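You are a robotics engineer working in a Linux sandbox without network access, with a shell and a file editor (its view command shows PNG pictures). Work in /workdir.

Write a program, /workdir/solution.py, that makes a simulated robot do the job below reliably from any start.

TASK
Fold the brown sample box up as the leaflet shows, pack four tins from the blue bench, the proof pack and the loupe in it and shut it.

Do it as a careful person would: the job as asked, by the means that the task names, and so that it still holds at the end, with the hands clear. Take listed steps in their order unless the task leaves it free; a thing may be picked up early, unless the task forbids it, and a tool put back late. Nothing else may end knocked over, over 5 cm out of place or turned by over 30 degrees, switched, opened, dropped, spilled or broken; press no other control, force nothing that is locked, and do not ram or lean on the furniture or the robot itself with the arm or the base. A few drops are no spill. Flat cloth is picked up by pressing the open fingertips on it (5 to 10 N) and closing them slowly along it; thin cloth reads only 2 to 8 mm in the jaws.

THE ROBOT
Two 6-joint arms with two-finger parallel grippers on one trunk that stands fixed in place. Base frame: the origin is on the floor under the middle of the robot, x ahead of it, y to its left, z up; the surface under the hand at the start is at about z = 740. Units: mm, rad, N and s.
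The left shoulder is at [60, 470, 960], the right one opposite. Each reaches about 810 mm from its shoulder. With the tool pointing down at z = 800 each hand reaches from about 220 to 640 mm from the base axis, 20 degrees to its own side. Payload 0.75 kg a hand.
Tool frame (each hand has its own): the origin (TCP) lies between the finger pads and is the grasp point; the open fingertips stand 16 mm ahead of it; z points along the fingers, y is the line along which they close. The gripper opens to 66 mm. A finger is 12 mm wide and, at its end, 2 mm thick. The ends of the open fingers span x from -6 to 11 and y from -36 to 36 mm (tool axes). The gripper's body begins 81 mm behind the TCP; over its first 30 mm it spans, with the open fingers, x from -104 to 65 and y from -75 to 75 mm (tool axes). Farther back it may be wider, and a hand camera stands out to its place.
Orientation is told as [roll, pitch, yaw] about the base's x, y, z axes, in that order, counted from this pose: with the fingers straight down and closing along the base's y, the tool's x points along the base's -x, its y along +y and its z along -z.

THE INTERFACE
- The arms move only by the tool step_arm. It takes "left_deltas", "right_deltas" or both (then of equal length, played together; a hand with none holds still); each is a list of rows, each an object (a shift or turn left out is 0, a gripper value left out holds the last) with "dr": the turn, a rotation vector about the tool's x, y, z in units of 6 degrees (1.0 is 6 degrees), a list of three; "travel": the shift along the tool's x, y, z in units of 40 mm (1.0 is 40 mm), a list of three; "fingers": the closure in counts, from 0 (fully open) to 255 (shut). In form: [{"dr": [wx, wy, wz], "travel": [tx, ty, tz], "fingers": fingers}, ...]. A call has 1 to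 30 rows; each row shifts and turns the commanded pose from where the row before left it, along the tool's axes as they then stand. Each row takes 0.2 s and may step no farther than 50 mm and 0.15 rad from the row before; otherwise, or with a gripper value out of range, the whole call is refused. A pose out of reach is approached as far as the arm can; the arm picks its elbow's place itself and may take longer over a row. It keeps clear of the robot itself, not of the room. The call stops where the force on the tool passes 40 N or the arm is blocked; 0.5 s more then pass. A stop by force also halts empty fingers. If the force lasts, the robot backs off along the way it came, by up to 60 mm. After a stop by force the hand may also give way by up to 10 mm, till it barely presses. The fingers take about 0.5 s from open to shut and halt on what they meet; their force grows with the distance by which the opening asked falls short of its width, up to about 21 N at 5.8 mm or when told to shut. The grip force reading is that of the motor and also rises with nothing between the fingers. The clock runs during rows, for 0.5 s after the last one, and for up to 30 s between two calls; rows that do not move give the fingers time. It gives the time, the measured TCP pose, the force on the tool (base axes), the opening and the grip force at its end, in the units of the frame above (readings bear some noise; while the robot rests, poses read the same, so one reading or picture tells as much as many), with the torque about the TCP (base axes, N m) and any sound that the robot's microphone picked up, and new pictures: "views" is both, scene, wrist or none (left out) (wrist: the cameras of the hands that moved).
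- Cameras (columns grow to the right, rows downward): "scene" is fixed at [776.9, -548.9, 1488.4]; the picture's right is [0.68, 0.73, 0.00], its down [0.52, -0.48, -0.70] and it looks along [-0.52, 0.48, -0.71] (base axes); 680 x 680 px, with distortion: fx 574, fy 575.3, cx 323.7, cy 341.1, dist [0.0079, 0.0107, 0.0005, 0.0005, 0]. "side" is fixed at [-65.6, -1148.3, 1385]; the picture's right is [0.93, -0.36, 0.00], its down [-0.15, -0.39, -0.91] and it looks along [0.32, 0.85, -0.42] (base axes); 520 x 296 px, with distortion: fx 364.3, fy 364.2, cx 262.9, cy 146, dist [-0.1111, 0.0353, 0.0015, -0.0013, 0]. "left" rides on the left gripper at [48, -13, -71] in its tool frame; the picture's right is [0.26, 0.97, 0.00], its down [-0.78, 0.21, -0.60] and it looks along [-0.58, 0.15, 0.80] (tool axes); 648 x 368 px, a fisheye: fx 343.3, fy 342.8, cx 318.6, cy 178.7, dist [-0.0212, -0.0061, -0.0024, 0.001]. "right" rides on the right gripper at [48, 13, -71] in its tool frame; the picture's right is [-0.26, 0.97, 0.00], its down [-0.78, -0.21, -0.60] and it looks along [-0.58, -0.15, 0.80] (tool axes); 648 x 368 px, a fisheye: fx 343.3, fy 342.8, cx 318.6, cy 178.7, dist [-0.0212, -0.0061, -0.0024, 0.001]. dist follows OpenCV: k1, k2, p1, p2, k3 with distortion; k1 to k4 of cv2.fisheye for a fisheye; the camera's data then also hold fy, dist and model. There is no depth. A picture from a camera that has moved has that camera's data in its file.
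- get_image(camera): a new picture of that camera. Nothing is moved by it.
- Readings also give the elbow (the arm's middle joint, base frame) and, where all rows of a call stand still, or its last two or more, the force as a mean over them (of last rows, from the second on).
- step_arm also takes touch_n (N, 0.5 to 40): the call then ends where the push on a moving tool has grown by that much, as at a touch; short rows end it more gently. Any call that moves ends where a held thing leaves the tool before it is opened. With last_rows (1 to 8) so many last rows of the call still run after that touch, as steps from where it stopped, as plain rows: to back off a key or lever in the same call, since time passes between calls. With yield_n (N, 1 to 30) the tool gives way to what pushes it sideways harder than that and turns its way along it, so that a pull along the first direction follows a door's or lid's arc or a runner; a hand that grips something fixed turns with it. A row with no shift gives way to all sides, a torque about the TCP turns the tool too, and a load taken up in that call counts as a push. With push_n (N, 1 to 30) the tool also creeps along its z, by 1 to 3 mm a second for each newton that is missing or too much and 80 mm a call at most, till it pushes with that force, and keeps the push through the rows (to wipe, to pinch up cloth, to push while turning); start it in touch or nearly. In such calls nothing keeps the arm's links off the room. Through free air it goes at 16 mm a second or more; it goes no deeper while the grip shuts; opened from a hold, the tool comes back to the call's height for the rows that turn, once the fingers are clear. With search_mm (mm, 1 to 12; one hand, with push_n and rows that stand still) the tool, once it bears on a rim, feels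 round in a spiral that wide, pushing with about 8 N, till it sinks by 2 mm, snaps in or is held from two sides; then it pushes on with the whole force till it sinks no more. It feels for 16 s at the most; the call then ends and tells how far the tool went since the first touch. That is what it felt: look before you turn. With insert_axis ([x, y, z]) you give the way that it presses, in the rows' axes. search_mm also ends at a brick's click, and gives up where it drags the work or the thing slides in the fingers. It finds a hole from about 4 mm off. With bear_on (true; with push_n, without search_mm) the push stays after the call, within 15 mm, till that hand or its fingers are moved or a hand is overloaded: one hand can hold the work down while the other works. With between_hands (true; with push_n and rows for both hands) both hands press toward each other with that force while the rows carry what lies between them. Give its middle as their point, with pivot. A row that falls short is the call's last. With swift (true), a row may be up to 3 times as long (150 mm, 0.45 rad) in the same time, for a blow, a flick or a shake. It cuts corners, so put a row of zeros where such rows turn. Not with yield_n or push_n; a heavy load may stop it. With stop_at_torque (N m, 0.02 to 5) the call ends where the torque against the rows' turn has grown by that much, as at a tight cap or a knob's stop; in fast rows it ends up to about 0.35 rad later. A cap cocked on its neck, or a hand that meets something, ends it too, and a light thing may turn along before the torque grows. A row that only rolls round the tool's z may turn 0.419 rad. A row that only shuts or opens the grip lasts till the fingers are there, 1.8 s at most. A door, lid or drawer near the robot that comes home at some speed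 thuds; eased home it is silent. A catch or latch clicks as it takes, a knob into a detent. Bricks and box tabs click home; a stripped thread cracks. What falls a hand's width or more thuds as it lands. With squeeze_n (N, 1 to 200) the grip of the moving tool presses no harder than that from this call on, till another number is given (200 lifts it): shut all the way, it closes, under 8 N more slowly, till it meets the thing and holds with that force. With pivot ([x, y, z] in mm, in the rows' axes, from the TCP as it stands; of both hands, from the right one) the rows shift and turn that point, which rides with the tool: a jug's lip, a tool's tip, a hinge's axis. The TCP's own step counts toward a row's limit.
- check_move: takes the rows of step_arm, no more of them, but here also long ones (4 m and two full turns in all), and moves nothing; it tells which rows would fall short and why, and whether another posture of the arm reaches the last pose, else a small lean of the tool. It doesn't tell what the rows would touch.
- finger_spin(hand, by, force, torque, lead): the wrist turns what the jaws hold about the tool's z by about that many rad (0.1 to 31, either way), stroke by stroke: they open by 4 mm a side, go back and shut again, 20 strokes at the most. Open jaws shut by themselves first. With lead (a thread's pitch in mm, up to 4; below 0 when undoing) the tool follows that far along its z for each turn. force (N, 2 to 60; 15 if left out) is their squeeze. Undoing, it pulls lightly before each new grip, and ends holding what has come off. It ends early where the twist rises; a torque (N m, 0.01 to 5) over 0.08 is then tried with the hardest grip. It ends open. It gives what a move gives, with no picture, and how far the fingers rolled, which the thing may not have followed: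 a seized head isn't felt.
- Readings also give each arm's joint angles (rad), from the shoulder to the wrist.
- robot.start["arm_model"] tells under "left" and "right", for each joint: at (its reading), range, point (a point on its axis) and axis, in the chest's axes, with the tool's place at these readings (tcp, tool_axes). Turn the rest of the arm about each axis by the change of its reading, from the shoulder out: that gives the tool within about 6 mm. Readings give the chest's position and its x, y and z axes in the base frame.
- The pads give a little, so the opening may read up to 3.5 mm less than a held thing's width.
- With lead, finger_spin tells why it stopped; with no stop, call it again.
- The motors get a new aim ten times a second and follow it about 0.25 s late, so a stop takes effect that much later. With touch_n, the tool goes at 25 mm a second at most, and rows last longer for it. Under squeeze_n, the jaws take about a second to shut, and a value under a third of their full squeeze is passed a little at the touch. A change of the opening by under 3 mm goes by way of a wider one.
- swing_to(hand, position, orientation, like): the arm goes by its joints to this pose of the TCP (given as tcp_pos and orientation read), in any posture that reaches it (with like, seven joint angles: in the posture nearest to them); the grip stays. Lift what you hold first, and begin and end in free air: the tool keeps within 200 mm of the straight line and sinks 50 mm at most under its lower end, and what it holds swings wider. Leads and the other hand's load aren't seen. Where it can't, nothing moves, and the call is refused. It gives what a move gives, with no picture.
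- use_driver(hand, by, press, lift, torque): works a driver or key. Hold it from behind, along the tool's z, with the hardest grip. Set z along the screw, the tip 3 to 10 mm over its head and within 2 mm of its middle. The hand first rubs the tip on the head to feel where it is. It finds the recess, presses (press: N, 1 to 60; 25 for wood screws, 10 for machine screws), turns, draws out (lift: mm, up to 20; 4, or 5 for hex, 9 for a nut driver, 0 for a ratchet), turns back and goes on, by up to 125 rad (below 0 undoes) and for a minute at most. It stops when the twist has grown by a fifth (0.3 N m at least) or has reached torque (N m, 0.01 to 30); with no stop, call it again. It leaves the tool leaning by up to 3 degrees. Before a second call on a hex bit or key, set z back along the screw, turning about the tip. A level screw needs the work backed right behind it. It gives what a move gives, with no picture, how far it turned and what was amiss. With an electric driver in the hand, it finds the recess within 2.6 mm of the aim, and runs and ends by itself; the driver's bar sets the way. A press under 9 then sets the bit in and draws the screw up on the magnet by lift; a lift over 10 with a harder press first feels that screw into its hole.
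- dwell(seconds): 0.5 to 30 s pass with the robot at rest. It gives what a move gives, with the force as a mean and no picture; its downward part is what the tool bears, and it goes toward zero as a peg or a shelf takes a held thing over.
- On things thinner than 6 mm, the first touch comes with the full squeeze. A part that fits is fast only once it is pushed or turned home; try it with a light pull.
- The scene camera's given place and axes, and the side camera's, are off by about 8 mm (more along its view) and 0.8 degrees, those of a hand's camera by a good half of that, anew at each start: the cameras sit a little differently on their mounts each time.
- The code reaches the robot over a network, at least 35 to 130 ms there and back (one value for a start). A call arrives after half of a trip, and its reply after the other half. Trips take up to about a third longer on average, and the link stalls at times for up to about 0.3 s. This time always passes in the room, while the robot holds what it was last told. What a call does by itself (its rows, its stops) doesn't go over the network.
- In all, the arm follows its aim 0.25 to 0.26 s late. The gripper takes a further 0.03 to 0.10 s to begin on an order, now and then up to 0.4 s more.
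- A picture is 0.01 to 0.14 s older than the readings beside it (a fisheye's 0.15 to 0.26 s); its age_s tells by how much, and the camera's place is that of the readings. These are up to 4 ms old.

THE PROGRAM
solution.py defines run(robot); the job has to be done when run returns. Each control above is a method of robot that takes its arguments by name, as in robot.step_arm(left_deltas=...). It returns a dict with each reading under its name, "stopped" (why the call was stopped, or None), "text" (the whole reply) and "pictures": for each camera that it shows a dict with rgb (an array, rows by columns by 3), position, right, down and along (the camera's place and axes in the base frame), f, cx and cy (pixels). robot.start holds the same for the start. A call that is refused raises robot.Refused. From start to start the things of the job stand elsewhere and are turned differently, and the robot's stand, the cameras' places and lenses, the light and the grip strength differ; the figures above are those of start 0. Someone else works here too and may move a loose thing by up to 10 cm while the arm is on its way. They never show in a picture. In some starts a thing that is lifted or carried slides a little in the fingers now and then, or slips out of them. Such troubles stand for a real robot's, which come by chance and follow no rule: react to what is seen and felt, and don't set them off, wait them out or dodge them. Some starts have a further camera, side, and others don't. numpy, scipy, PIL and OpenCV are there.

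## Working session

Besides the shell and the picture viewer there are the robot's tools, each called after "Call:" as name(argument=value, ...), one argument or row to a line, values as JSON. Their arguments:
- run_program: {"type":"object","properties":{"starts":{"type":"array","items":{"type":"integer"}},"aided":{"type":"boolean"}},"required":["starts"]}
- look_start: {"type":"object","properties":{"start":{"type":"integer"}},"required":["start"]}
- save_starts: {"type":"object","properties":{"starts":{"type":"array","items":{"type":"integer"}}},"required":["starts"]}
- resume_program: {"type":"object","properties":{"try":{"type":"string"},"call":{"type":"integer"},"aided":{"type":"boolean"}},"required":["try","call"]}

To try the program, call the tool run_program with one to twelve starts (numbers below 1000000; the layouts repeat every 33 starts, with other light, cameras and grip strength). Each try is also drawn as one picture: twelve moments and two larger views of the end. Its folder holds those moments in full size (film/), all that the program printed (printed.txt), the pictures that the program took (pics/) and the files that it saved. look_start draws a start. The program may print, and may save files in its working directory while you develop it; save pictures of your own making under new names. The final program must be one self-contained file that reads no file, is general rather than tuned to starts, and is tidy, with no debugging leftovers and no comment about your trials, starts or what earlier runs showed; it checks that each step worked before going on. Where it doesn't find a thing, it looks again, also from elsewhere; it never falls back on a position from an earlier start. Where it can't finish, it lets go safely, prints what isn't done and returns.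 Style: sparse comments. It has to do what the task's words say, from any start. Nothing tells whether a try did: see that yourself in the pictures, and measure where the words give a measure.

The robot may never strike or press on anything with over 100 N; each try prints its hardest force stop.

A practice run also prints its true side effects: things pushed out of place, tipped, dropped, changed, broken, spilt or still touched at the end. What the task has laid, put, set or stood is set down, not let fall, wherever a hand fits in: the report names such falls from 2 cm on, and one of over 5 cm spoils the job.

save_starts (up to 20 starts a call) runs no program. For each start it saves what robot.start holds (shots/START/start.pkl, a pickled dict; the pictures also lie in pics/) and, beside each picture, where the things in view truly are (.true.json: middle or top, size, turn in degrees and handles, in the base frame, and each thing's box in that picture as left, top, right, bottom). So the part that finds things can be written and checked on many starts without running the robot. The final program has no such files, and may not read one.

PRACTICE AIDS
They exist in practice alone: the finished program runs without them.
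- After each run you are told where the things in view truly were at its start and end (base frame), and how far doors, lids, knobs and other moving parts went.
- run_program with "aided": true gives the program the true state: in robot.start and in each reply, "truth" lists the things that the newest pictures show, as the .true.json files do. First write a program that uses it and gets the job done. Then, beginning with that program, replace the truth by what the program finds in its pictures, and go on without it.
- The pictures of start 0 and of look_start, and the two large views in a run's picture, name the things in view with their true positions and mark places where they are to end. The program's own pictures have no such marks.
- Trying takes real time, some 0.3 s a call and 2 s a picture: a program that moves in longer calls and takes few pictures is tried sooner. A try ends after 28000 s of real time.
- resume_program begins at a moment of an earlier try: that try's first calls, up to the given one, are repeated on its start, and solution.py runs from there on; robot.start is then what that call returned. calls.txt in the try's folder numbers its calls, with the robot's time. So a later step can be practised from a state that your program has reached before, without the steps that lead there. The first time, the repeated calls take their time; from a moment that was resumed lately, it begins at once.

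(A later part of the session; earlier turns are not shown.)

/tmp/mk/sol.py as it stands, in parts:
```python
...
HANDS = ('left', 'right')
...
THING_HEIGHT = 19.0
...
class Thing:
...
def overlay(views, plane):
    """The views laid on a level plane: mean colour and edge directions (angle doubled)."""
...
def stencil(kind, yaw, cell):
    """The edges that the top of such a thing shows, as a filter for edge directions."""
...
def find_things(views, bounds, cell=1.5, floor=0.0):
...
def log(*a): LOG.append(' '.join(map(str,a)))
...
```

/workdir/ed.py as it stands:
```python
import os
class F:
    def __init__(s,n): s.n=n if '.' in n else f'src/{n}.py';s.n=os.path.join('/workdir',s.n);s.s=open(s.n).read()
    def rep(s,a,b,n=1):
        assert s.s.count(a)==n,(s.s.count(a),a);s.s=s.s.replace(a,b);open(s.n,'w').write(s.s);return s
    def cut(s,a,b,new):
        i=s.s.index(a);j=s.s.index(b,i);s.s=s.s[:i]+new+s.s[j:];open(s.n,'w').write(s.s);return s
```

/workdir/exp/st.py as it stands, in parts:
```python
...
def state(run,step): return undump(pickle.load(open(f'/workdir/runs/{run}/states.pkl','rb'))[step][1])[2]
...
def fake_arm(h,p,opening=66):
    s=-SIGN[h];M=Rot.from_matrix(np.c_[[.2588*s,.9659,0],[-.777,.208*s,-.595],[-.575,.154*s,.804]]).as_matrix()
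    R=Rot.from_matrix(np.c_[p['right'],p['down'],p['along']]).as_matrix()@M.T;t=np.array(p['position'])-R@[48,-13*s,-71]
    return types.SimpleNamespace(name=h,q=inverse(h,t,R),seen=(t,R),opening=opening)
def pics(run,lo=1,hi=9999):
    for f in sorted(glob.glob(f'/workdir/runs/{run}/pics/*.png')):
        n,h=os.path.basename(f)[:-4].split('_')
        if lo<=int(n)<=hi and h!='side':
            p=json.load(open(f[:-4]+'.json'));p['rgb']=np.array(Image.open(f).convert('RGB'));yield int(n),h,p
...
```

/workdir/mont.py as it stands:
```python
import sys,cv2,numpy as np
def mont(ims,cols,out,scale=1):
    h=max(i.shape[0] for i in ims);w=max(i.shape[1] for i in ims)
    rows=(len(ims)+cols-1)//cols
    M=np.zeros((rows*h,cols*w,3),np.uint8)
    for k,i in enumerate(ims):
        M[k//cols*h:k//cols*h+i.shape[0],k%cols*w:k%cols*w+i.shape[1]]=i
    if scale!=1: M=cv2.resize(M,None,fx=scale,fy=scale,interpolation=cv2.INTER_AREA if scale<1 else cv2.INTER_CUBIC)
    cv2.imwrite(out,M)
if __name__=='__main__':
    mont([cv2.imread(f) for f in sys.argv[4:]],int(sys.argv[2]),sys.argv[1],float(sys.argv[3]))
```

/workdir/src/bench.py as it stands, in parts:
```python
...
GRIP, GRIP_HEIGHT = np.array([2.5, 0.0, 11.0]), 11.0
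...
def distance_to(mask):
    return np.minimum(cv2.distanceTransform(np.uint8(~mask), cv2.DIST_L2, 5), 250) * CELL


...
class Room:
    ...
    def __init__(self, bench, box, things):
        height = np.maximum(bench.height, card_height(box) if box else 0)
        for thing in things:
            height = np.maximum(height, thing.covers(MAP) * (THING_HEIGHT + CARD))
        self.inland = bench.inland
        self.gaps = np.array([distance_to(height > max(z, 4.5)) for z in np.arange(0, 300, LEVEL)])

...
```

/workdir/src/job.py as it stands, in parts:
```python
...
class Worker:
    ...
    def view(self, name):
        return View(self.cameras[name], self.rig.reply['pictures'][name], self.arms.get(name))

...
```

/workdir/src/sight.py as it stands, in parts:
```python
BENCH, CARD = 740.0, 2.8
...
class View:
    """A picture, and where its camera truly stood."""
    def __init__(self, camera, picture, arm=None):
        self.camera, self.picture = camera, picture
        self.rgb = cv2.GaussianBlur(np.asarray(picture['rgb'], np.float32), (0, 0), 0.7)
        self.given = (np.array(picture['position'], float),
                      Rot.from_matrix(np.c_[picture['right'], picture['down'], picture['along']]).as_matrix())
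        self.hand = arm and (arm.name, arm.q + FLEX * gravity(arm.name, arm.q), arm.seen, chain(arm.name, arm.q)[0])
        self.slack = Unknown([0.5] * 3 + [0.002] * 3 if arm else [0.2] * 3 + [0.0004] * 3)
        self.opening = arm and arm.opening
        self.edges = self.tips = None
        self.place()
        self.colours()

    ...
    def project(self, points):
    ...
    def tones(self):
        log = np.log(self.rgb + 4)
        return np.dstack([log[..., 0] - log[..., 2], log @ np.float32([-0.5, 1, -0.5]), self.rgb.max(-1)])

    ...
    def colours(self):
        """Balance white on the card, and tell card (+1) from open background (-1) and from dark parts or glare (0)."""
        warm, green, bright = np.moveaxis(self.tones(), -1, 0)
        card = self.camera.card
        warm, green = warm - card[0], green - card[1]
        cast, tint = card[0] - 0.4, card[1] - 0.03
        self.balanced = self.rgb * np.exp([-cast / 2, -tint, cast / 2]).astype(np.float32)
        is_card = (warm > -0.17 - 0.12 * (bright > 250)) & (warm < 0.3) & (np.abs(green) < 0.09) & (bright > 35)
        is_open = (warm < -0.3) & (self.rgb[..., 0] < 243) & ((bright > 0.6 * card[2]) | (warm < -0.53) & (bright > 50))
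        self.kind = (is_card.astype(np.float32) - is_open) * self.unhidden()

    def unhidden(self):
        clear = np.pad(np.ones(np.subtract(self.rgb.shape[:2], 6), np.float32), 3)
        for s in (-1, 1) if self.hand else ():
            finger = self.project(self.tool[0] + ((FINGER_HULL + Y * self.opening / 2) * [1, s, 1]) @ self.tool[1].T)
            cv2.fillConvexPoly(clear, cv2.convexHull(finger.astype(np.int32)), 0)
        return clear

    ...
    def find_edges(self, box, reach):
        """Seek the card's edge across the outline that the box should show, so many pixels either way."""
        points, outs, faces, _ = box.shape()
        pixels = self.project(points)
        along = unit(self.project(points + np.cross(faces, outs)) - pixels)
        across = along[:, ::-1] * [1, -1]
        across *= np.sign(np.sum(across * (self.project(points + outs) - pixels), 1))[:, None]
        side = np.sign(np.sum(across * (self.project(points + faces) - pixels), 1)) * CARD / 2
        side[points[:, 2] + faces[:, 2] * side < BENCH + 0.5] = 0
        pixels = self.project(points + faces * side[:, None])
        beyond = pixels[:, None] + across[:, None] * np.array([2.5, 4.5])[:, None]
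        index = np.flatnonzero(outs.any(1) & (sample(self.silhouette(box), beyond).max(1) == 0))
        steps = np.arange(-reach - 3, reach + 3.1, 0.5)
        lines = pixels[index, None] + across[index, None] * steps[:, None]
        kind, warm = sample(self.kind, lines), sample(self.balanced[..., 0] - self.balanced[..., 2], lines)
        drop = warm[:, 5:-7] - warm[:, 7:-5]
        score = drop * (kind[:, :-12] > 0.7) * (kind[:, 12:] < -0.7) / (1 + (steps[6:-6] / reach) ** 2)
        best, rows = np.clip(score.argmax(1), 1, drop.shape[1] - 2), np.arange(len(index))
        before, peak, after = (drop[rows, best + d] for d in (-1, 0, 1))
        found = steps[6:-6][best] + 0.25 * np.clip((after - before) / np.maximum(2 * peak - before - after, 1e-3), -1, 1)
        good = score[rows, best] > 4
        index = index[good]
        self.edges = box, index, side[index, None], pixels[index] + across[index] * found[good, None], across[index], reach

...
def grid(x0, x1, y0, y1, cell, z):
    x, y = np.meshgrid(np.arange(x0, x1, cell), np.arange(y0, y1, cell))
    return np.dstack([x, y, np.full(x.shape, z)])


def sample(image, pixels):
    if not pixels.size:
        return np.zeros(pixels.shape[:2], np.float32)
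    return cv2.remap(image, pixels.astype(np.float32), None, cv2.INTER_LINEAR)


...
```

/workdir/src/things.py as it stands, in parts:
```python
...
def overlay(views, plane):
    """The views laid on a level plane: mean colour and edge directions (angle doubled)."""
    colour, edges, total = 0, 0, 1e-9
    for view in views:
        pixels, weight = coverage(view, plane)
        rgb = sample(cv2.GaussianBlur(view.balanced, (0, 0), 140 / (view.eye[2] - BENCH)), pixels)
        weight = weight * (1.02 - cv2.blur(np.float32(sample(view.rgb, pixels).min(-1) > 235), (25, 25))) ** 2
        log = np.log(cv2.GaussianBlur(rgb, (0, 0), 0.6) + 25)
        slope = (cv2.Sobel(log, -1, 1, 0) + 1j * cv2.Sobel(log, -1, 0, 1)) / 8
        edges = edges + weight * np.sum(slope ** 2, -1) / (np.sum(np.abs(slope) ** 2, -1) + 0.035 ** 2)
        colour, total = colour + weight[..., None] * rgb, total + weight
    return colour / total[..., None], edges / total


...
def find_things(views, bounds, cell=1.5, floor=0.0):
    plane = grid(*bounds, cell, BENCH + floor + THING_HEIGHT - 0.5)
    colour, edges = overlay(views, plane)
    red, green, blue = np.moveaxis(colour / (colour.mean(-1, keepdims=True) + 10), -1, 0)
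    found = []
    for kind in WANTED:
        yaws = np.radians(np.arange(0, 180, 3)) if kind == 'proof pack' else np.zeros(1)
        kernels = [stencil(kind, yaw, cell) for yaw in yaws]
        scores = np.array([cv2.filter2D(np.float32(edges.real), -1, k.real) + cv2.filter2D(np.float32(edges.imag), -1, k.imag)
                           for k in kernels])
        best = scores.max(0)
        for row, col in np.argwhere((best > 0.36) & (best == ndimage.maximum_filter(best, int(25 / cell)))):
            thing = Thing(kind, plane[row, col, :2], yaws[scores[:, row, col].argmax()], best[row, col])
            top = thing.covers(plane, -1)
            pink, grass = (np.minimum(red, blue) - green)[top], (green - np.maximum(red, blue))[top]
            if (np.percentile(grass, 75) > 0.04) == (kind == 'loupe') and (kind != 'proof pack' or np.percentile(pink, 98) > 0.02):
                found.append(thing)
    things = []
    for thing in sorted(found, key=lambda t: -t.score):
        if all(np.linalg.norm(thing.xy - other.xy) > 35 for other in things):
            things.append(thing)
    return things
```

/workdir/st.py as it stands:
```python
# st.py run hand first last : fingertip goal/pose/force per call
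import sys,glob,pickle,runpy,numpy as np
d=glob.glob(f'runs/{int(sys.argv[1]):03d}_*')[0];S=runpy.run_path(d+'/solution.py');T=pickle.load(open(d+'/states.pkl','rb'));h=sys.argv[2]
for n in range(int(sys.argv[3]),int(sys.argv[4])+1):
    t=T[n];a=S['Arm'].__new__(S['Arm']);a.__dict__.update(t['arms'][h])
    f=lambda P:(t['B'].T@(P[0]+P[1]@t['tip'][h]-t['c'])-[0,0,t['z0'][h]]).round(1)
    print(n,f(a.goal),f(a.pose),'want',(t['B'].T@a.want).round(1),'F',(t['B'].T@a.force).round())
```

Call:
run_program(
  starts=[121,126,125,127,129,130,131,132,104,107,111,112],
  aided=true,
)

```text
start 121: the simulator could not run this start; take another

start 126: the simulator could not run this start; take another

start 125: the simulator could not run this start; take another

start 127: the simulator could not run this start; take another

start 129: the program ran to its end; ended at 1277 s after 552 calls; force stops 0; side effects: none; picture: runs/065_start129/film.png
truly, at the start (base frame, mm): brown sample box middle [350.0, -87.0, 741.0], turned -20.0 degrees; tin middle [528.0, 288.0, 749.0], turned -99.0 degrees; brown sample box inside top [350.0, -86.0, 743.0], turned -20.0 degrees; tin middle [381.0, 362.0, 749.0], turned -107.0 degrees; tin middle [535.0, -321.0, 749.0], turned 170.0 degrees; tin middle [287.0, -341.0, 749.0], turned 9.0 degrees; proof pack middle [397.0, -370.0, 749.0], turned 173.0 degrees; loupe middle [345.0, 274.0, 749.0], turned 163.0 degrees; brown sample box left back ear middle [274.0, 51.0, 741.0], turned to 0.0 degrees (shut 90.0, open 0.0); brown sample box left lid wing middle [318.0, 144.0, 741.0], turned to 0.0 degrees (shut 90.0, open 0.0); brown sample box left front ear middle [201.0, -147.0, 741.0], turned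 to -0.0 degrees (shut 90.0, open 0.0); brown sample box left side middle [238.0, -46.0, 741.0], turned to 0.0 degrees (shut 90.0, open 0.0); brown sample box front wall middle [314.0, -185.0, 741.0], turned to -0.0 degrees (shut 90.0, open 0.0); brown sample box wall top middle [305.0, -209.0, 741.0], turned to -0.0 degrees (shut 90.0, open 0.0); brown sample box inner wall middle [296.0, -233.0, 741.0], turned to 0.0 degrees (shut 90.0, open 0.0); brown sample box back wall middle [386.0, 11.0, 741.0], turned to -0.0 degrees (shut 90.0, open 0.0)
truly, at the end (base frame, mm): brown sample box middle [369.0, -10.0, 741.0], turned -1.0 degrees; tin middle [419.0, 23.0, 752.0], turned 165.0 degrees; brown sample box inside top [370.0, -8.0, 743.0], turned -1.0 degrees; tin middle [427.0, -33.0, 752.0], turned -13.0 degrees; tin middle [309.0, -31.0, 752.0], turned 162.0 degrees; tin middle [369.0, 23.0, 752.0], turned -150.0 degrees; proof pack middle [367.0, -32.0, 752.0], turned -180.0 degrees; loupe middle [322.0, 32.0, 752.0], turned 124.0 degrees; brown sample box wall top middle [369.0, -88.0, 787.0], turned to 89.3 degrees (shut 90.0, open 0.0); brown sample box front wall middle [369.0, -92.0, 764.0], turned to 89.3 degrees (shut 90.0, open 0.0); brown sample box inner wall middle [369.0, -84.0, 764.0], turned to 89.8 degrees (shut 90.0, open 0.0); brown sample box lid flap middle [369.0, -81.0, 762.0], turned to 88.3 degrees (shut 90.0, open 0.0); brown sample box left front ear middle [301.0, -87.0, 764.0], turned to 89.6 degrees (shut 90.0, open 0.0); brown sample box right front ear middle [437.0, -89.0, 764.0], turned to 89.6 degrees (shut 90.0, open 0.0); scrap tray middle [410.0, 475.0, 752.0], turned -93.0 degrees; brown sample box back wall middle [370.0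, 72.0, 764.0], turned to 90.5 degrees (shut 90.0, open 0.0)
truly, parts that move: brown sample box left back ear turns from 90 (shut) to 0 (open) degrees: 0 at the start, -20.6 to 154.4 on the way, 90 at the end; brown sample box left lid wing turns from 90 (shut) to 0 (open) degrees: 0 at the start, -0.1 to 135.1 on the way, 87.4 at the end; brown sample box left front ear turns from 90 (shut) to 0 (open) degrees: -0 at the start, -20.7 to 106.2 on the way, 89.6 at the end; brown sample box left side turns from 90 (shut) to 0 (open) degrees: 0 at the start, 0 to 143.4 on the way, 89.7 at the end; brown sample box front wall turns from 90 (shut) to 0 (open) degrees: -0 at the start, -0.1 to 90.6 on the way, 89.3 at the end; brown sample box wall top turns from 90 (shut) to 0 (open) degrees: -0 at the start, -0 to 96.5 on the way, 89.3 at the end; brown sample box inner wall turns from 90 (shut) to 0 (open) degrees: 0 at the start, -1.7 to 110.2 on the way, 89.8 at the end; brown sample box back wall turns from 90 (shut) to 0 (open) degrees: -0 at the start, -0 to 90.6 on the way, 90.5 at the end
Could not raise the front wall: it does not stand
Could not raise the front wall: it does not stand
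END OK 1277 s

start 130: the program ran to its end; ended at 1345 s after 575 calls; force stops 0; side effects: none; picture: runs/065_start130/film.png
truly, at the start (base frame, mm): brown sample box middle [371.0, -102.0, 741.0], turned 38.0 degrees; tin middle [414.0, -388.0, 749.0], turned 10.0 degrees; brown sample box inside top [370.0, -100.0, 743.0], turned 38.0 degrees; tin middle [586.0, -280.0, 749.0], turned -64.0 degrees; tin middle [460.0, 196.0, 749.0], turned 97.0 degrees; tin middle [295.0, 361.0, 749.0], turned -24.0 degrees; proof pack middle [327.0, -384.0, 749.0], turned -44.0 degrees; loupe middle [549.0, 306.0, 749.0], turned 30.0 degrees; brown sample box inner wall middle [465.0, -225.0, 741.0], turned to 0.0 degrees (shut 90.0, open 0.0); brown sample box wall top middle [450.0, -205.0, 741.0], turned to -0.0 degrees (shut 90.0, open 0.0); brown sample box left front ear middle [341.0, -259.0, 741.0], turned to -0.0 degrees (shut 90.0, open 0.0); brown sample box front wall middle [434.0, -184.0, 741.0], turned to -0.0 degrees (shut 90.0, open 0.0); brown sample box right lid wing middle [332.0, 128.0, 741.0], turned to 0.0 degrees (shut 90.0, open 0.0); brown sample box right back ear middle [402.0, 53.0, 741.0], turned to 0.0 degrees (shut 90.0, open 0.0); brown sample box lid middle [247.0, 59.0, 741.0], turned to -0.0 degrees (shut 90.0, open 0.0); brown sample box back wall middle [307.0, -19.0, 741.0], turned to -0.0 degrees (shut 90.0, open 0.0)
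truly, at the end (base frame, mm): brown sample box middle [370.0, -25.0, 741.0], turned -2.0 degrees; tin middle [370.0, 3.0, 752.0], turned 38.0 degrees; brown sample box inside top [370.0, -23.0, 743.0], turned -2.0 degrees; tin middle [311.0, -43.0, 752.0], turned -78.0 degrees; tin middle [422.0, -49.0, 752.0], turned 4.0 degrees; tin middle [423.0, 6.0, 752.0], turned 33.0 degrees; proof pack middle [366.0, -54.0, 752.0], turned -93.0 degrees; loupe middle [322.0, 10.0, 752.0], turned -89.0 degrees; brown sample box wall top middle [367.0, -104.0, 787.0], turned to 88.6 degrees (shut 90.0, open 0.0); brown sample box front wall middle [367.0, -107.0, 764.0], turned to 89.3 degrees (shut 90.0, open 0.0); brown sample box inner wall middle [367.0, -100.0, 765.0], turned to 90.4 degrees (shut 90.0, open 0.0); brown sample box lid flap middle [367.0, -96.0, 762.0], turned to 88.0 degrees (shut 90.0, open 0.0); brown sample box left front ear middle [299.0, -101.0, 764.0], turned to 89.6 degrees (shut 90.0, open 0.0); brown sample box right front ear middle [435.0, -106.0, 764.0], turned to 89.6 degrees (shut 90.0, open 0.0); scrap tray middle [410.0, 475.0, 752.0], turned -93.0 degrees; brown sample box back wall middle [373.0, 56.0, 764.0], turned to 90.2 degrees (shut 90.0, open 0.0)
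truly, parts that move: brown sample box inner wall turns from 90 (shut) to 0 (open) degrees: 0 at the start, 0 to 109.8 on the way, 90.4 at the end; brown sample box wall top turns from 90 (shut) to 0 (open) degrees: -0 at the start, -0 to 97.3 on the way, 88.6 at the end; brown sample box left front ear turns from 90 (shut) to 0 (open) degrees: -0 at the start, -27.9 to 108.7 on the way, 89.6 at the end; brown sample box front wall turns from 90 (shut) to 0 (open) degrees: -0 at the start, -0.4 to 90.4 on the way, 89.3 at the end; brown sample box right lid wing turns from 90 (shut) to 0 (open) degrees: 0 at the start, -1.1 to 135.7 on the way, 86.9 at the end; brown sample box right back ear turns from 90 (shut) to 0 (open) degrees: 0 at the start, -17.6 to 155.2 on the way, 89.7 at the end; brown sample box lid turns from 90 (shut) to 0 (open) degrees: -0 at the start, -6.6 to 92.2 on the way, 92.2 at the end; brown sample box back wall turns from 90 (shut) to 0 (open) degrees: -0 at the start, -0.2 to 90.6 on the way, 90.2 at the end
Could not pack thing 1 of 6: the proof pack is not in the jaws
END OK 1345 s

start 131: the program ran to its end; ended at 1228 s after 503 calls; force stops 0; side effects: none; picture: runs/065_start131/film.png
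truly, at the start (base frame, mm): brown sample box middle [442.0, 84.0, 741.0], turned 18.0 degrees; tin middle [360.0, -186.0, 749.0], turned -81.0 degrees; brown sample box inside top [441.0, 86.0, 743.0], turned 18.0 degrees; tin middle [589.0, 435.0, 749.0], turned 120.0 degrees; tin middle [373.0, 463.0, 749.0], turned 57.0 degrees; tin middle [583.0, -209.0, 749.0], turned 170.0 degrees; proof pack middle [459.0, -173.0, 749.0], turned 89.0 degrees; loupe middle [538.0, 351.0, 749.0], turned 28.0 degrees; brown sample box right lid wing middle [481.0, 314.0, 741.0], turned to 0.0 degrees (shut 90.0, open 0.0); brown sample box lid middle [378.0, 277.0, 741.0], turned to 0.0 degrees (shut 90.0, open 0.0); brown sample box right back ear middle [522.0, 220.0, 741.0], turned to 0.0 degrees (shut 90.0, open 0.0); brown sample box lid flap middle [349.0, 367.0, 741.0], turned to 0.0 degrees (shut 90.0, open 0.0); brown sample box left front ear middle [362.0, -55.0, 741.0], turned to -0.0 degrees (shut 90.0, open 0.0); brown sample box back wall middle [409.0, 183.0, 741.0], turned to -0.0 degrees (shut 90.0, open 0.0); brown sample box left side middle [329.0, 47.0, 741.0], turned to 0.0 degrees (shut 90.0, open 0.0); brown sample box front wall middle [474.0, -15.0, 741.0], turned to -0.0 degrees (shut 90.0, open 0.0)
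truly, at the end (base frame, mm): brown sample box middle [381.0, -6.0, 741.0], turned 1.0 degrees; tin middle [435.0, -28.0, 752.0], turned -91.0 degrees; brown sample box inside top [381.0, -4.0, 743.0], turned 1.0 degrees; tin middle [326.0, -30.0, 752.0], turned 154.0 degrees; tin middle [332.0, 28.0, 752.0], turned 89.0 degrees; tin middle [425.0, 35.0, 752.0], turned 154.0 degrees; proof pack middle [383.0, -30.0, 752.0], turned 90.0 degrees; loupe middle [381.0, 27.0, 752.0], turned -42.0 degrees; brown sample box wall top middle [382.0, -84.0, 787.0], turned to 89.8 degrees (shut 90.0, open 0.0); brown sample box front wall middle [382.0, -87.0, 764.0], turned to 89.3 degrees (shut 90.0, open 0.0); brown sample box left front ear middle [314.0, -85.0, 764.0], turned to 89.6 degrees (shut 90.0, open 0.0); brown sample box inner wall middle [382.0, -80.0, 764.0], turned to 89.3 degrees (shut 90.0, open 0.0); brown sample box lid flap middle [382.0, -77.0, 762.0], turned to 87.5 degrees (shut 90.0, open 0.0); brown sample box back wall middle [380.0, 76.0, 764.0], turned to 89.8 degrees (shut 90.0, open 0.0); brown sample box right front ear middle [450.0, -83.0, 764.0], turned to 89.6 degrees (shut 90.0, open 0.0); brown sample box left back ear middle [309.0, 72.0, 764.0], turned to 90.0 degrees (shut 90.0, open 0.0)
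truly, parts that move: brown sample box right lid wing turns from 90 (shut) to 0 (open) degrees: 0 at the start, 0 to 135.5 on the way, 87 at the end; brown sample box lid turns from 90 (shut) to 0 (open) degrees: 0 at the start, -6.9 to 92.7 on the way, 92.7 at the end; brown sample box right back ear turns from 90 (shut) to 0 (open) degrees: 0 at the start, -12.5 to 152.5 on the way, 89.5 at the end; brown sample box lid flap turns from 90 (shut) to 0 (open) degrees: 0 at the start, -26.3 to 130 on the way, 87.5 at the end; brown sample box left front ear turns from 90 (shut) to 0 (open) degrees: -0 at the start, -29.3 to 107.9 on the way, 89.6 at the end; brown sample box back wall turns from 90 (shut) to 0 (open) degrees: -0 at the start, -0.2 to 90.6 on the way, 89.8 at the end; brown sample box left side turns from 90 (shut) to 0 (open) degrees: 0 at the start, 0 to 146.9 on the way, 89.8 at the end; brown sample box front wall turns from 90 (shut) to 0 (open) degrees: -0 at the start, -0.1 to 90.5 on the way, 89.3 at the end
Could not pack thing 1 of 6: the proof pack is not in the jaws
END OK 1228 s

start 132: the simulator could not run this start; take another

start 104: the simulator could not run this start; take another

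start 107: the simulator could not run this start; take another

start 111: the simulator could not run this start; take another

start 112: the simulator could not run this start; take another
```

```bash
cd /workdir && python3 - <<'E'
from ed import F
s=F('sight')
s.rep("cv2.GaussianBlur(np.asarray(picture['rgb'], np.float32), (0, 0), 0.7)","cv2.GaussianBlur(np.asarray(picture['rgb'], np.uint8), (0, 0), 0.7)")
s.rep("log = np.log(self.rgb + 4)","log = np.log(np.float32(self.rgb) + 4)")
s.rep("self.balanced = self.rgb * np.exp([-cast / 2, -tint, cast / 2]).astype(np.float32)","self.gains = np.float32(np.exp([-cast / 2, -tint, cast / 2]))")
s.rep("self.kind = (is_card.astype(np.float32) - is_open) * self.unhidden()","self.kind = np.int8((np.float32(is_card) - is_open) * self.unhidden())")
s.rep("sample(self.balanced[..., 0] - self.balanced[..., 2], lines)","sample(self.rgb @ (self.gains * np.int8([1, 0, -1])), lines)")
s.rep("return cv2.remap(image, pixels.astype(np.float32), None, cv2.INTER_LINEAR)","return cv2.remap(np.float32(image), np.float32(pixels), None, cv2.INTER_LINEAR)")
t=F('things')
t.rep("cv2.GaussianBlur(view.balanced,","cv2.GaussianBlur(view.rgb * view.gains,")
t.cut("        yaws = np.radians(np.arange(0, 180, 3))","            top = thing.covers",'''        best, yaws = np.zeros((2, *edges.shape))
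        for yaw in np.radians(np.arange(0, 180, 3)) if kind == 'proof pack' else [0.0]:
            kernel = stencil(kind, yaw, cell)
            score = sum(cv2.filter2D(np.float32(part(edges)), -1, part(kernel)) for part in (np.real, np.imag))
            yaws[score > best], best = yaw, np.maximum(best, score)
        for row, col in np.argwhere((best > 0.36) & (best == ndimage.maximum_filter(best, int(25 / cell)))):
            thing = Thing(kind, plane[row, col, :2], yaws[row, col], best[row, col])
''')
F('bench').rep("np.array([distance_to(height > max(z, 4.5)) for z","np.array([np.float16(distance_to(height > max(z, 4.5))) for z")
E
python3 - < exp/t3.py; for s in 129 130 131; do echo == $s; grep -B3 -A0 TROUBLE runs/065_start$s/log.txt | cut -c1-220; done
```

```text
import now 93 peak 96 1s
views now 147 peak 166 2s
cal now 173 peak 194 20s
False 0.0004541071817361824 [352.57255925 -92.90095207  -0.36386495]
moved now 173 peak 194 21s
bench now 162 peak 218 23s
things now 162 peak 243 30s
[('tin', array([535., 278.]), 0.922), ('tin', array([389.5, 353. ]), 0.919), ('tin', array([ 287.5, -344.5]), 0.907), ('tin', array([ 535. , -326.5]), 0.889), ('loupe', array([353.5, 266. ]), 0.883), ('proof pack', array([ 397. , -374.5]), 0.729), ('proof pack', array([ 190. , -317.5]), 0.388), ('proof pack', array([ 190. , -272.5]), 0.377)]
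room now 198 peak 243 30s
del now 198 peak 243 30s
route now 227 peak 256 30s
== 129
269 618s locate:2>look:2 R(5,-280,219) e(0.7,-1.2,-1.6) F(9,5,-0) w65.8
  LOC (362.3,-4.4,-0.7) fbe=87 ffe=61 front=32 fs=78 inner=39 nbe=88 nfe=62 ns=69 top=15 mis 0.012 [265, 324]
  TRU box 359 -2 741 y0 t0 back=4 fbe=87 front=34 fs=67 nbe=86 ns=68
  TROUBLE it does not stand
--
296 682s locate:2>look:2 R(2,-284,219) e(0.3,-0.0,0.0) F(10,5,-1) w66.0
  LOC (361.3,12.8,-0.9) fbe=87 ffe=62 front=8 fs=67 inner=3 nbe=86 nfe=62 ns=71 top=43 mis 0.007 [298, 346]
  TRU box 359 20 741 y0 t0 back=3 fbe=87 ffe=55 front=13 fs=68 nbe=85 ns=69
  TROUBLE it does not stand
== 130
399 954s pack:16>pick:15
400 956s pack:16>pick:16 R(-12,-366,6) e(0.5,-0.2,0.6) F(2,-0,4) w66.0
401 958s pick:18>clamp:1 R(-12,-366,6) e(-0.6,-0.1,-0.6) F(2,1,3) w0.0
  TROUBLE the proof pack is not in the jaws
== 131
338 853s pack:16>pick:14 R(95,-232,32) e(-0.5,-1.1,0.2) F(-9,-5,3) w66.0
339 855s pack:16>pick:16 R(95,-232,6) e(-0.3,-0.4,-1.0) F(2,1,4) w66.0
340 856s pick:18>clamp:1 R(95,-232,6) e(-0.7,-0.5,-1.5) F(1,1,4) w0.0
  TROUBLE the proof pack is not in the jaws
```

```bash
cd /workdir && grep "STEP\|LOC\|TRU" runs/065_start129/log.txt | sed -n '1,/STEP 10/p' | cut -c1-150; for s in 130 131; do grep -B8 -A12 TROUBLE runs/065_start$s/log.txt | cut -c1-120 | grep -v "look:2\|retreat"; grep THINGS runs/065_start$s/log.txt | head -3;done
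```

```text
STEP 0 find the blank and the things call 0
STEP 1 make room round the blank call 22
STEP 2 raise the near side call 70
  LOC (400.8,-8.5,-0.5) ns=23 mis 0.002 [233, 246, 324]
  TRU box 398 -2 741 y0 t0 
  LOC (401.7,-8.9,-0.3) nbe=-6 nfe=-7 ns=85 mis 0.003 [184, 296]
  TRU box 399 -2 741 y0 t0 nbe=-8 ns=85
STEP 3 raise the far side call 136
  LOC (366.4,-12.1,-0.7) nbe=-7 nfe=-8 ns=85 mis 0.002 [227, 282, 320]
  TRU box 363 -6 741 y0 t0 nfe=-8
  LOC (364.1,-9.5,-0.8) fs=24 nbe=-7 nfe=-8 ns=86 mis 0.002 [220, 261, 313]
  TRU box 361 -4 741 y0 t0 nfe=-8
  LOC (363.3,-10.2,-1.5) fs=83 nbe=-6 nfe=-8 ns=86 mis 0.004 [213, 355]
  TRU box 360 -4 741 y-1 t0 fs=84 nbe=-9 ns=85
STEP 4 fold the near back ear in call 189
  LOC (363.3,-8.4,-1.8) fs=85 nbe=87 nfe=-8 ns=86 mis 0.004 [232, 366]
  TRU box 360 -3 741 y-1 t0 fs=84 nbe=86 nfe=-8 ns=86
STEP 5 fold the far back ear in call 206
  LOC (362.4,-7.7,-1.2) fbe=87 fs=85 nbe=87 nfe=-8 ns=86 mis 0.004 [255, 369]
  TRU box 359 -3 741 y-1 t0 fbe=87 fs=84 nfe=-8 ns=86
STEP 6 fold the near front ear in call 215
  LOC (361.6,-9.2,-1.4) fbe=87 fs=84 nbe=87 nfe=62 ns=86 mis 0.004 [224, 347]
  TRU box 358 -3 741 y-1 t0 back=3 fbe=87 fs=84 nbe=86 ns=86
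STEP 7 fold the far front ear in call 230
  LOC (361.7,-9.2,-1.4) fbe=87 ffe=62 fs=85 nbe=87 nfe=62 ns=86 mis 0.004 [232, 334]
  TRU box 358 -3 741 y-1 t0 back=3 fbe=87 fs=84 nbe=86 ns=86
STEP 8 raise the front wall call 238
  LOC (362.3,-4.4,-0.7) fbe=87 ffe=61 front=32 fs=78 inner=39 nbe=88 nfe=62 ns=69 top=15 mis 0.012 [265, 324]
  TRU box 359 -2 741 y0 t0 back=4 fbe=87 front=34 fs=67 nbe=86 ns=68
  LOC (361.8,-6.1,-0.8) fbe=87 ffe=61 front=33 fs=70 inner=36 nbe=88 nfe=62 ns=69 top=18 mis 0.010 [246, 314, 377]
  TRU box 359 -2 741 y0 t0 ffe=57 front=34 top=47
  LOC (361.3,12.8,-0.9) fbe=87 ffe=62 front=8 fs=67 inner=3 nbe=86 nfe=62 ns=71 top=43 mis 0.007 [298, 346]
  TRU box 359 20 741 y0 t0 back=3 fbe=87 ffe=55 front=13 fs=68 nbe=85 ns=69
  LOC (361.7,13.9,-0.9) fbe=87 ffe=62 front=8 fs=67 nbe=87 nfe=62 ns=71 top=42 mis 0.003 [222, 363, 358]
  TRU box 359 20 741 y0 t0 back=3 nbe=85 top=36
STEP 9 roll the inner wall over call 304
  LOC (365.4,-8.0,0.4) fbe=87 ffe=62 front=11 fs=68 inner=-3 nbe=88 nfe=61 ns=85 top=37 mis 0.003 [237, 265, 323]
  TRU box 362 -3 741 y1 t0 front=12 nfe=53 top=37
  LOC (365.1,-9.3,0.2) fbe=87 ffe=90 front=89 fs=89 inner=90 nbe=87 nfe=90 ns=90 top=90 mis 0.005 [256, 329]
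  TRU box 362 -4 741 y1 t0 back=3 fbe=87 fs=90 inner=90 nbe=85 ns=90 top=90
STEP 10 raise the back wall call 347
394 943s pack:7>stand_by:2
395 948s pack:16>pick:2 R(-12,-366,176) e(-1.4,0.4,-2.5) F(9,4,0) w66.0
396 951s pack:16>pick:3 R(-12,-366,71) e(-2.8,-0.2,-5.2) F(2,0,4) w66.0
397 953s pack:16>pick:14 R(-12,-366,32) e(-3.1,-0.9,-3.7) F(2,0,4) w66.0
398 954s pack:16>pick:15
399 954s pack:16>pick:15
400 956s pack:16>pick:16 R(-12,-366,6) e(0.5,-0.2,0.6) F(2,-0,4) w66.0
401 958s pick:18>clamp:1 R(-12,-366,6) e(-0.6,-0.1,-0.6) F(2,1,3) w0.0
  TROUBLE the proof pack is not in the jaws
  LOC (363.6,-10.8,-2.9) back=27 fbe=87 ffe=90 flap=77 front=92 fs=89 fw=79 inner=90 nbe=86 nfe=90 ns=89 nw=80 top=90 mi
  TRU box 362 -16 741 y-4 t0 ffe=90 flap=74 front=89 fw=78 inner=90 nw=79 top=89
  LOC (363.7,-12.4,-2.9) back=25 fbe=87 ffe=90 flap=82 front=95 fs=90 fw=79 inner=90 nbe=86 nfe=90 ns=89 nw=79 top=88 mi
  THINGS t(420,-379)0.92 t(294,364)0.91 t(458,202)0.91 t(590,-270)0.82 l(544,312)0.80 p(332,-376)0.76 PACKED 
  THINGS t(420,-379)0.92 t(294,364)0.91 t(460,344)0.91 t(590,-270)0.82 l(544,312)0.80 p(332,-376)0.76 PACKED 
  THINGS t(292,364)0.94 t(420,-379)0.91 t(460,346)0.88 t(590,-270)0.81 l(544,312)0.81 PACKED p(361,-38)0.77
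  TRU box 376 9 741 y0 t0 back=25 flap=75 front=89 fw=78 nbe=90 nw=79 top=90
STEP 14 pack thing 1 of 6 call 334
335 847s pack:7>stand_by:2
336 849s pack:16>pick:2 R(89,-238,176) e(1.0,-1.5,-0.7) F(-10,-5,-2) w66.0
337 851s pack:16>pick:3 R(89,-238,71) e(-1.2,-0.6,-0.6) F(-0,-1,4) w66.0
338 853s pack:16>pick:14 R(95,-232,32) e(-0.5,-1.1,0.2) F(-9,-5,3) w66.0
339 855s pack:16>pick:16 R(95,-232,6) e(-0.3,-0.4,-1.0) F(2,1,4) w66.0
340 856s pick:18>clamp:1 R(95,-232,6) e(-0.7,-0.5,-1.5) F(1,1,4) w0.0
  TROUBLE the proof pack is not in the jaws
  LOC (375.1,8.0,-0.7) back=25 fbe=87 ffe=90 flap=76 front=94 fs=88 fw=81 inner=90 nbe=87 nfe=90 ns=90 nw=77 top=90 mis 
  TRU box 376 9 741 y0 t0 back=25 flap=75 front=89 fw=78 nbe=90 nw=79 top=90
  LOC (374.9,8.7,-0.6) back=23 fbe=87 ffe=90 flap=74 front=89 fs=89 fw=87 inner=90 nbe=87 nfe=90 ns=90 nw=80 top=88 mis 
  THINGS t(374,460)0.92 t(589,431)0.91 l(536,347)0.87 t(360,-186)0.85 t(582,-210)0.84 p(458,-172)0.70 PACKED 
  THINGS t(374,460)0.92 t(589,431)0.91 l(536,347)0.87 t(308,-216)0.85 t(582,-210)0.84 p(460,-232)0.70 PACKED 
  THINGS t(374,460)0.93 t(590,430)0.92 l(538,347)0.87 t(307,-220)0.85 t(583,-211)0.82 PACKED p(377,-17)0.74
```

```bash
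cd /workdir && for r in runs/06[125]*/log.txt; do sed -n '/^STEP 8/,/^STEP 9/p' $r | grep LOC | tail -1 | grep -o " \(fs\|ns\|front\|top\|inner\)=[0-9-]*" | tr -d '\n'; echo " $r"; done; grep -h "pick:3" runs/065_start13[01]/log.txt | cut -c1-60; cat v.py; grep -n "^396\|^337" runs/065_start13[01]/calls.txt | cut -c1-200
```

```text
 front=36 fs=68 inner=-4 ns=69 top=51 runs/061_start108/log.txt
 front=38 fs=69 ns=86 top=48 runs/061_start109/log.txt
 front=38 fs=70 ns=68 top=49 runs/061_start110/log.txt
 front=36 fs=79 ns=87 top=48 runs/061_start113/log.txt
 front=34 fs=69 ns=88 top=48 runs/061_start114/log.txt
 front=34 fs=85 inner=-3 ns=71 top=52 runs/061_start116/log.txt
 front=36 fs=72 ns=81 top=48 runs/061_start117/log.txt
 runs/061_start118/log.txt
 front=35 fs=70 inner=6 ns=88 top=46 runs/061_start120/log.txt
 front=33 fs=76 ns=70 top=50 runs/061_start122/log.txt
 front=31 fs=70 ns=70 top=51 runs/062_start118/log.txt
 front=35 fs=81 ns=85 top=48 runs/062_start119/log.txt
 runs/062_start121/log.txt
 front=36 fs=75 inner=-2 ns=88 top=53 runs/062_start124/log.txt
 runs/062_start126/log.txt
 front=36 fs=80 inner=8 ns=88 top=49 runs/062_start128/log.txt
 front=8 fs=67 ns=71 top=42 runs/065_start129/log.txt
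 front=38 fs=66 ns=70 top=47 runs/065_start130/log.txt
 front=29 fs=81 ns=89 top=46 runs/065_start131/log.txt
24 74s clear:14>pick:3 L(251,180,71) e(-0.5,1.3,-2.1) F(2,-1
396 951s pack:16>pick:3 R(-12,-366,71) e(-2.8,-0.2,-5.2) F(2
416 1001s pack:16>pick:3 R(-5,-285,71) e(0.3,-0.3,-0.7) F(2,
433 1038s pack:16>pick:3 R(240,-245,71) e(1.2,-2.1,-2.3) F(-
451 1073s pack:16>pick:3 R(75,-363,71) e(0.8,-0.3,0.5) F(1,0
467 1109s pack:16>pick:3 L(78,363,71) e(1.2,1.9,-1.9) F(-4,2
488 1152s pack:16>pick:3 L(164,336,71) e(2.3,1.0,-0.9) F(3,-
508 1194s pack:16>pick:3 L(-90,374,71) e(2.0,0.6,-1.0) F(0,-
24 76s clear:14>pick:3 R(-161,-230,71) e(-2.8,-0.5,-2.5) F(2
39 98s clear:14>pick:3 R(-62,-248,71) e(-2.4,-2.2,-3.9) F(1,
337 851s pack:16>pick:3 R(89,-238,71) e(-1.2,-0.6,-0.6) F(-0
355 898s pack:16>pick:3 R(155,-168,70) e(1.2,-0.6,-1.1) F(-7
372 933s pack:16>pick:3 R(-65,-229,71) e(2.4,-1.2,-1.7) F(1,
392 970s pack:16>pick:3 R(211,-217,71) e(1.0,-3.4,-2.0) F(-1
411 1010s pack:16>pick:3 L(159,340,71) e(0.2,2.9,-1.7) F(1,-
429 1052s pack:16>pick:3 L(-7,451,71) e(2.4,0.7,-1.0) F(2,-0
446 1092s pack:16>pick:3 L(209,424,71) e(2.2,2.0,-1.8) F(3,0
# v.py RUNDIR-suffix cam-regex cols scale [crop x0 y0 w for scene]
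import sys,glob,re,cv2,os
from mont import mont
a=sys.argv[1]
d=sorted(glob.glob('runs/*'))[-1] if a=='.' else glob.glob('runs/%03d_start%s'%(int(a.split('_')[0]),a.split('_')[1] if '_' in a else '*'))[0]
fs=[f for f in sorted(glob.glob(d+'/pics/*.png')) if re.search(sys.argv[2],os.path.basename(f)) and not os.path.basename(f).startswith('000')]
ims=[]
for f in fs:
    im=cv2.imread(f)
    if 'scene' in f:
        x0,y0,w=map(int,sys.argv[5:8]) if len(sys.argv)>5 else (170,215,400);im=cv2.resize(im[y0:y0+w*368//648,x0:x0+w],(648,368),interpolation=cv2.INTER_CUBIC)
    cv2.putText(im,os.path.basename(f)[:-4],(5,20),0,.6,(0,255,255),2);ims.append(im)
print(len(ims));mont(ims,int(sys.argv[3]),'view/a.png',float(sys.argv[4]))
runs/065_start130/calls.txt:337:337 782.3 s step_arm
runs/065_start130/calls.txt:396:396 950.6 s step_arm
runs/065_start131/calls.txt:337:337 851.0 s step_arm
runs/065_start131/calls.txt:396:396 975.5 s step_arm
```

```bash
cd /workdir && cat exp/s2.py - > exp/t4.py <<'E'
def pick_views(run):
    d=state(run,1)
    for n,h,p in pics(run,22):
        if h in HANDS and not os.path.exists(f'runs/{run}/pics/{n:03d}_scene.png') and p['position'][2]<BENCH+185:
            a=fake_arm(h,p);v=View(d['cameras'][h],p,a);t,R=v.tool
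            yield n,v,(t+R@(GRIP+Z*65))[:2]
E
cat exp/t4.py - > /tmp/a.py <<'E'
ims=[]
for run in ('065_start130','065_start131'):
    for n,v,(x,y) in pick_views(run):
        F=find_things([v],(x-110,x+110,y-110,y+110))
        e=np.abs(overlay([v], grid(x - 18, x + 18, y - 18, y + 18, 1.5, BENCH + THING_HEIGHT))[1]).mean()
        print(run,n,'%.2f'%e,[(t.kind,(t.xy-[x,y]).round(),round(t.score,2)) for t in F])
        if len(ims)<99 and (not F or any(t.kind=='proof pack' for t in F) or np.linalg.norm(F[0].xy-[x,y])>12):
            im=v.picture['rgb'][...,::-1].copy();cv2.circle(im,tuple(v.project(np.r_[x,y,BENCH+19]).astype(int)),4,(0,0,255));cv2.putText(im,f'{run} {n}',(5,20),0,.6,(0,255,255),2);ims.append(im)
mont(ims,3,'view/a.png',.8)
E
python3 - < /tmp/a.py | sed 's/np.float64//g; s/array//g'
```

```text
065_start130 23 0.15 []
065_start130 25 0.15 []
065_start130 32 0.81 [('tin', ([ 2., -0.]), (0.92))]
065_start130 436 0.28 [('proof pack', ([ 8., 37.]), (0.37))]
065_start130 456 0.38 [('tin', ([ 76., -84.]), (0.75)), ('proof pack', ([-0.,  1.]), (0.63))]
065_start130 473 0.72 [('tin', ([-2.,  1.]), (0.89))]
065_start130 491 0.82 [('tin', ([-0., -0.]), (0.91))]
065_start130 507 0.80 [('tin', ([-2., -2.]), (0.92)), ('loupe', ([ 80., -32.]), (0.82))]
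065_start130 528 0.75 [('loupe', ([-0., -0.]), (0.9))]
065_start130 548 0.78 [('tin', ([-2., -0.]), (0.95))]
065_start131 23 0.59 [('tin', ([-84., -44.]), (0.43)), ('tin', ([-71.,  66.]), (0.4))]
065_start131 25 0.23 [('tin', ([-42.,  17.]), (0.84)), ('proof pack', ([55., 29.]), (0.73))]
065_start131 32 0.69 [('tin', ([2., 3.]), (0.87)), ('proof pack', ([109.,  24.]), (0.47)), ('tin', ([66., 13.]), (0.47))]
065_start131 51 0.36 [('proof pack', ([-0.,  2.]), (0.65)), ('tin', ([ 91., -30.]), (0.48))]
065_start131 379 0.56 [('proof pack', ([7., 7.]), (0.75))]
065_start131 397 0.41 [('proof pack', ([-2.,  5.]), (0.58)), ('tin', ([  -6., -110.]), (0.41)), ('tin', ([ -44., -110.]), (0.39))]
065_start131 414 0.64 [('tin', ([-4.,  4.]), (0.85))]
065_start131 434 0.75 [('tin', ([-4.,  7.]), (0.88))]
065_start131 453 0.77 [('loupe', ([-2., -4.]), (0.91))]
065_start131 471 0.81 [('tin', ([-2., -0.]), (0.95))]
065_start131 488 0.79 [('tin', ([-2., -2.]), (0.97))]
```

View /workdir/view/a.png

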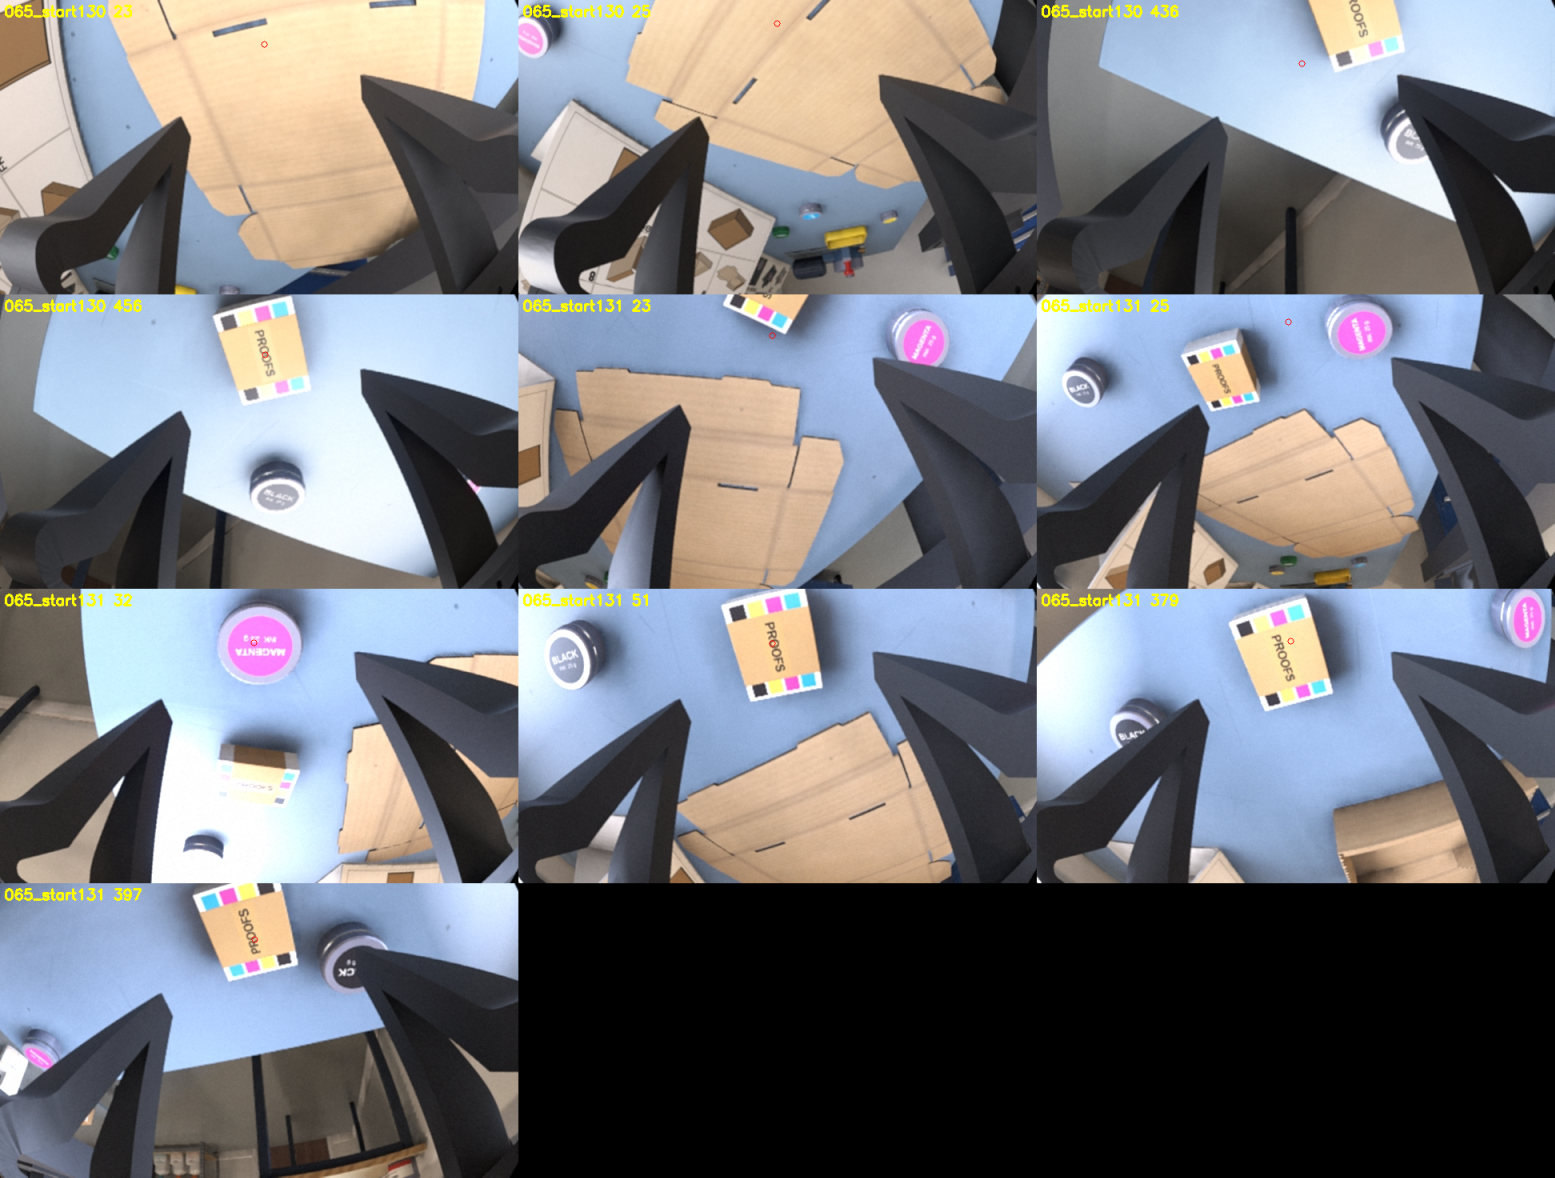

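```bash
cd /workdir && cat exp/t4.py - > /tmp/a.py <<'E'
N=0;sc={}
for run in [r.split('/')[1] for r in sorted(glob.glob('runs/06[12]*/log.txt')+glob.glob('runs/055*/log.txt'))]:
    for n,v,(x,y) in pick_views(run):
        if n<29: continue
        F=find_things([v],(x-70,x+70,y-70,y+70));N+=1
        G=[t for t in F if np.linalg.norm(t.xy-[x,y])<12]
        if G: sc.setdefault(G[0].kind,[]).append(round(float(G[0].score),2))
        else: print(run,n,'%.2f'%np.abs(overlay([v], grid(x - 18, x + 18, y - 18, y + 18, 1.5, BENCH + THING_HEIGHT))[1]).mean(),(round(x),round(y)),[(t.kind,(t.xy-[x,y]).round(),round(t.score,2)) for t in F])
print(N,{k:sorted(v)[:6] for k,v in sc.items()})
E
python3 - < /tmp/a.py | sed 's/np.float64//g; s/array//g'
```

```text
055_start102 40 0.31 (271, 75) [('tin', ([ 12., -49.]), (0.4))]
055_start102 46 0.10 (425, 141) []
055_start102 47 0.18 (387, 195) []
055_start102 54 0.09 (325, -89) []
055_start102 57 0.08 (402, -151) []
055_start102 59 0.31 (472, -177) []
055_start102 61 0.14 (423, -234) []
055_start103 32 0.32 (387, -286) []
055_start105 40 0.17 (281, 81) []
055_start105 46 0.20 (432, 150) []
055_start105 47 0.16 (391, 207) []
055_start105 54 0.34 (284, -62) []
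055_start105 59 0.29 (439, -132) [('tin', ([46., 50.]), (0.39))]
055_start105 61 0.19 (399, -194) [('tin', ([-37.,   2.]), (0.57))]Traceback (most recent call last):
  File "<stdin>", line 38, in <module>
  File "<stdin>", line 31, in pick_views
  File "<string>", line 8, in state
KeyError: 1
```

```bash
cd /workdir && sed -i "s/+glob.glob('runs\/055\*\/log.txt')//" /tmp/a.py; python3 - < /tmp/a.py | sed 's/np.float64//g; s/array//g'
```

```text
104 {'tin': [0.67, 0.79, 0.81, 0.82, 0.86, 0.86], 'proof pack': [0.53, 0.57, 0.61, 0.62, 0.63, 0.64], 'loupe': [0.85, 0.86, 0.86, 0.87, 0.87, 0.88]}
```

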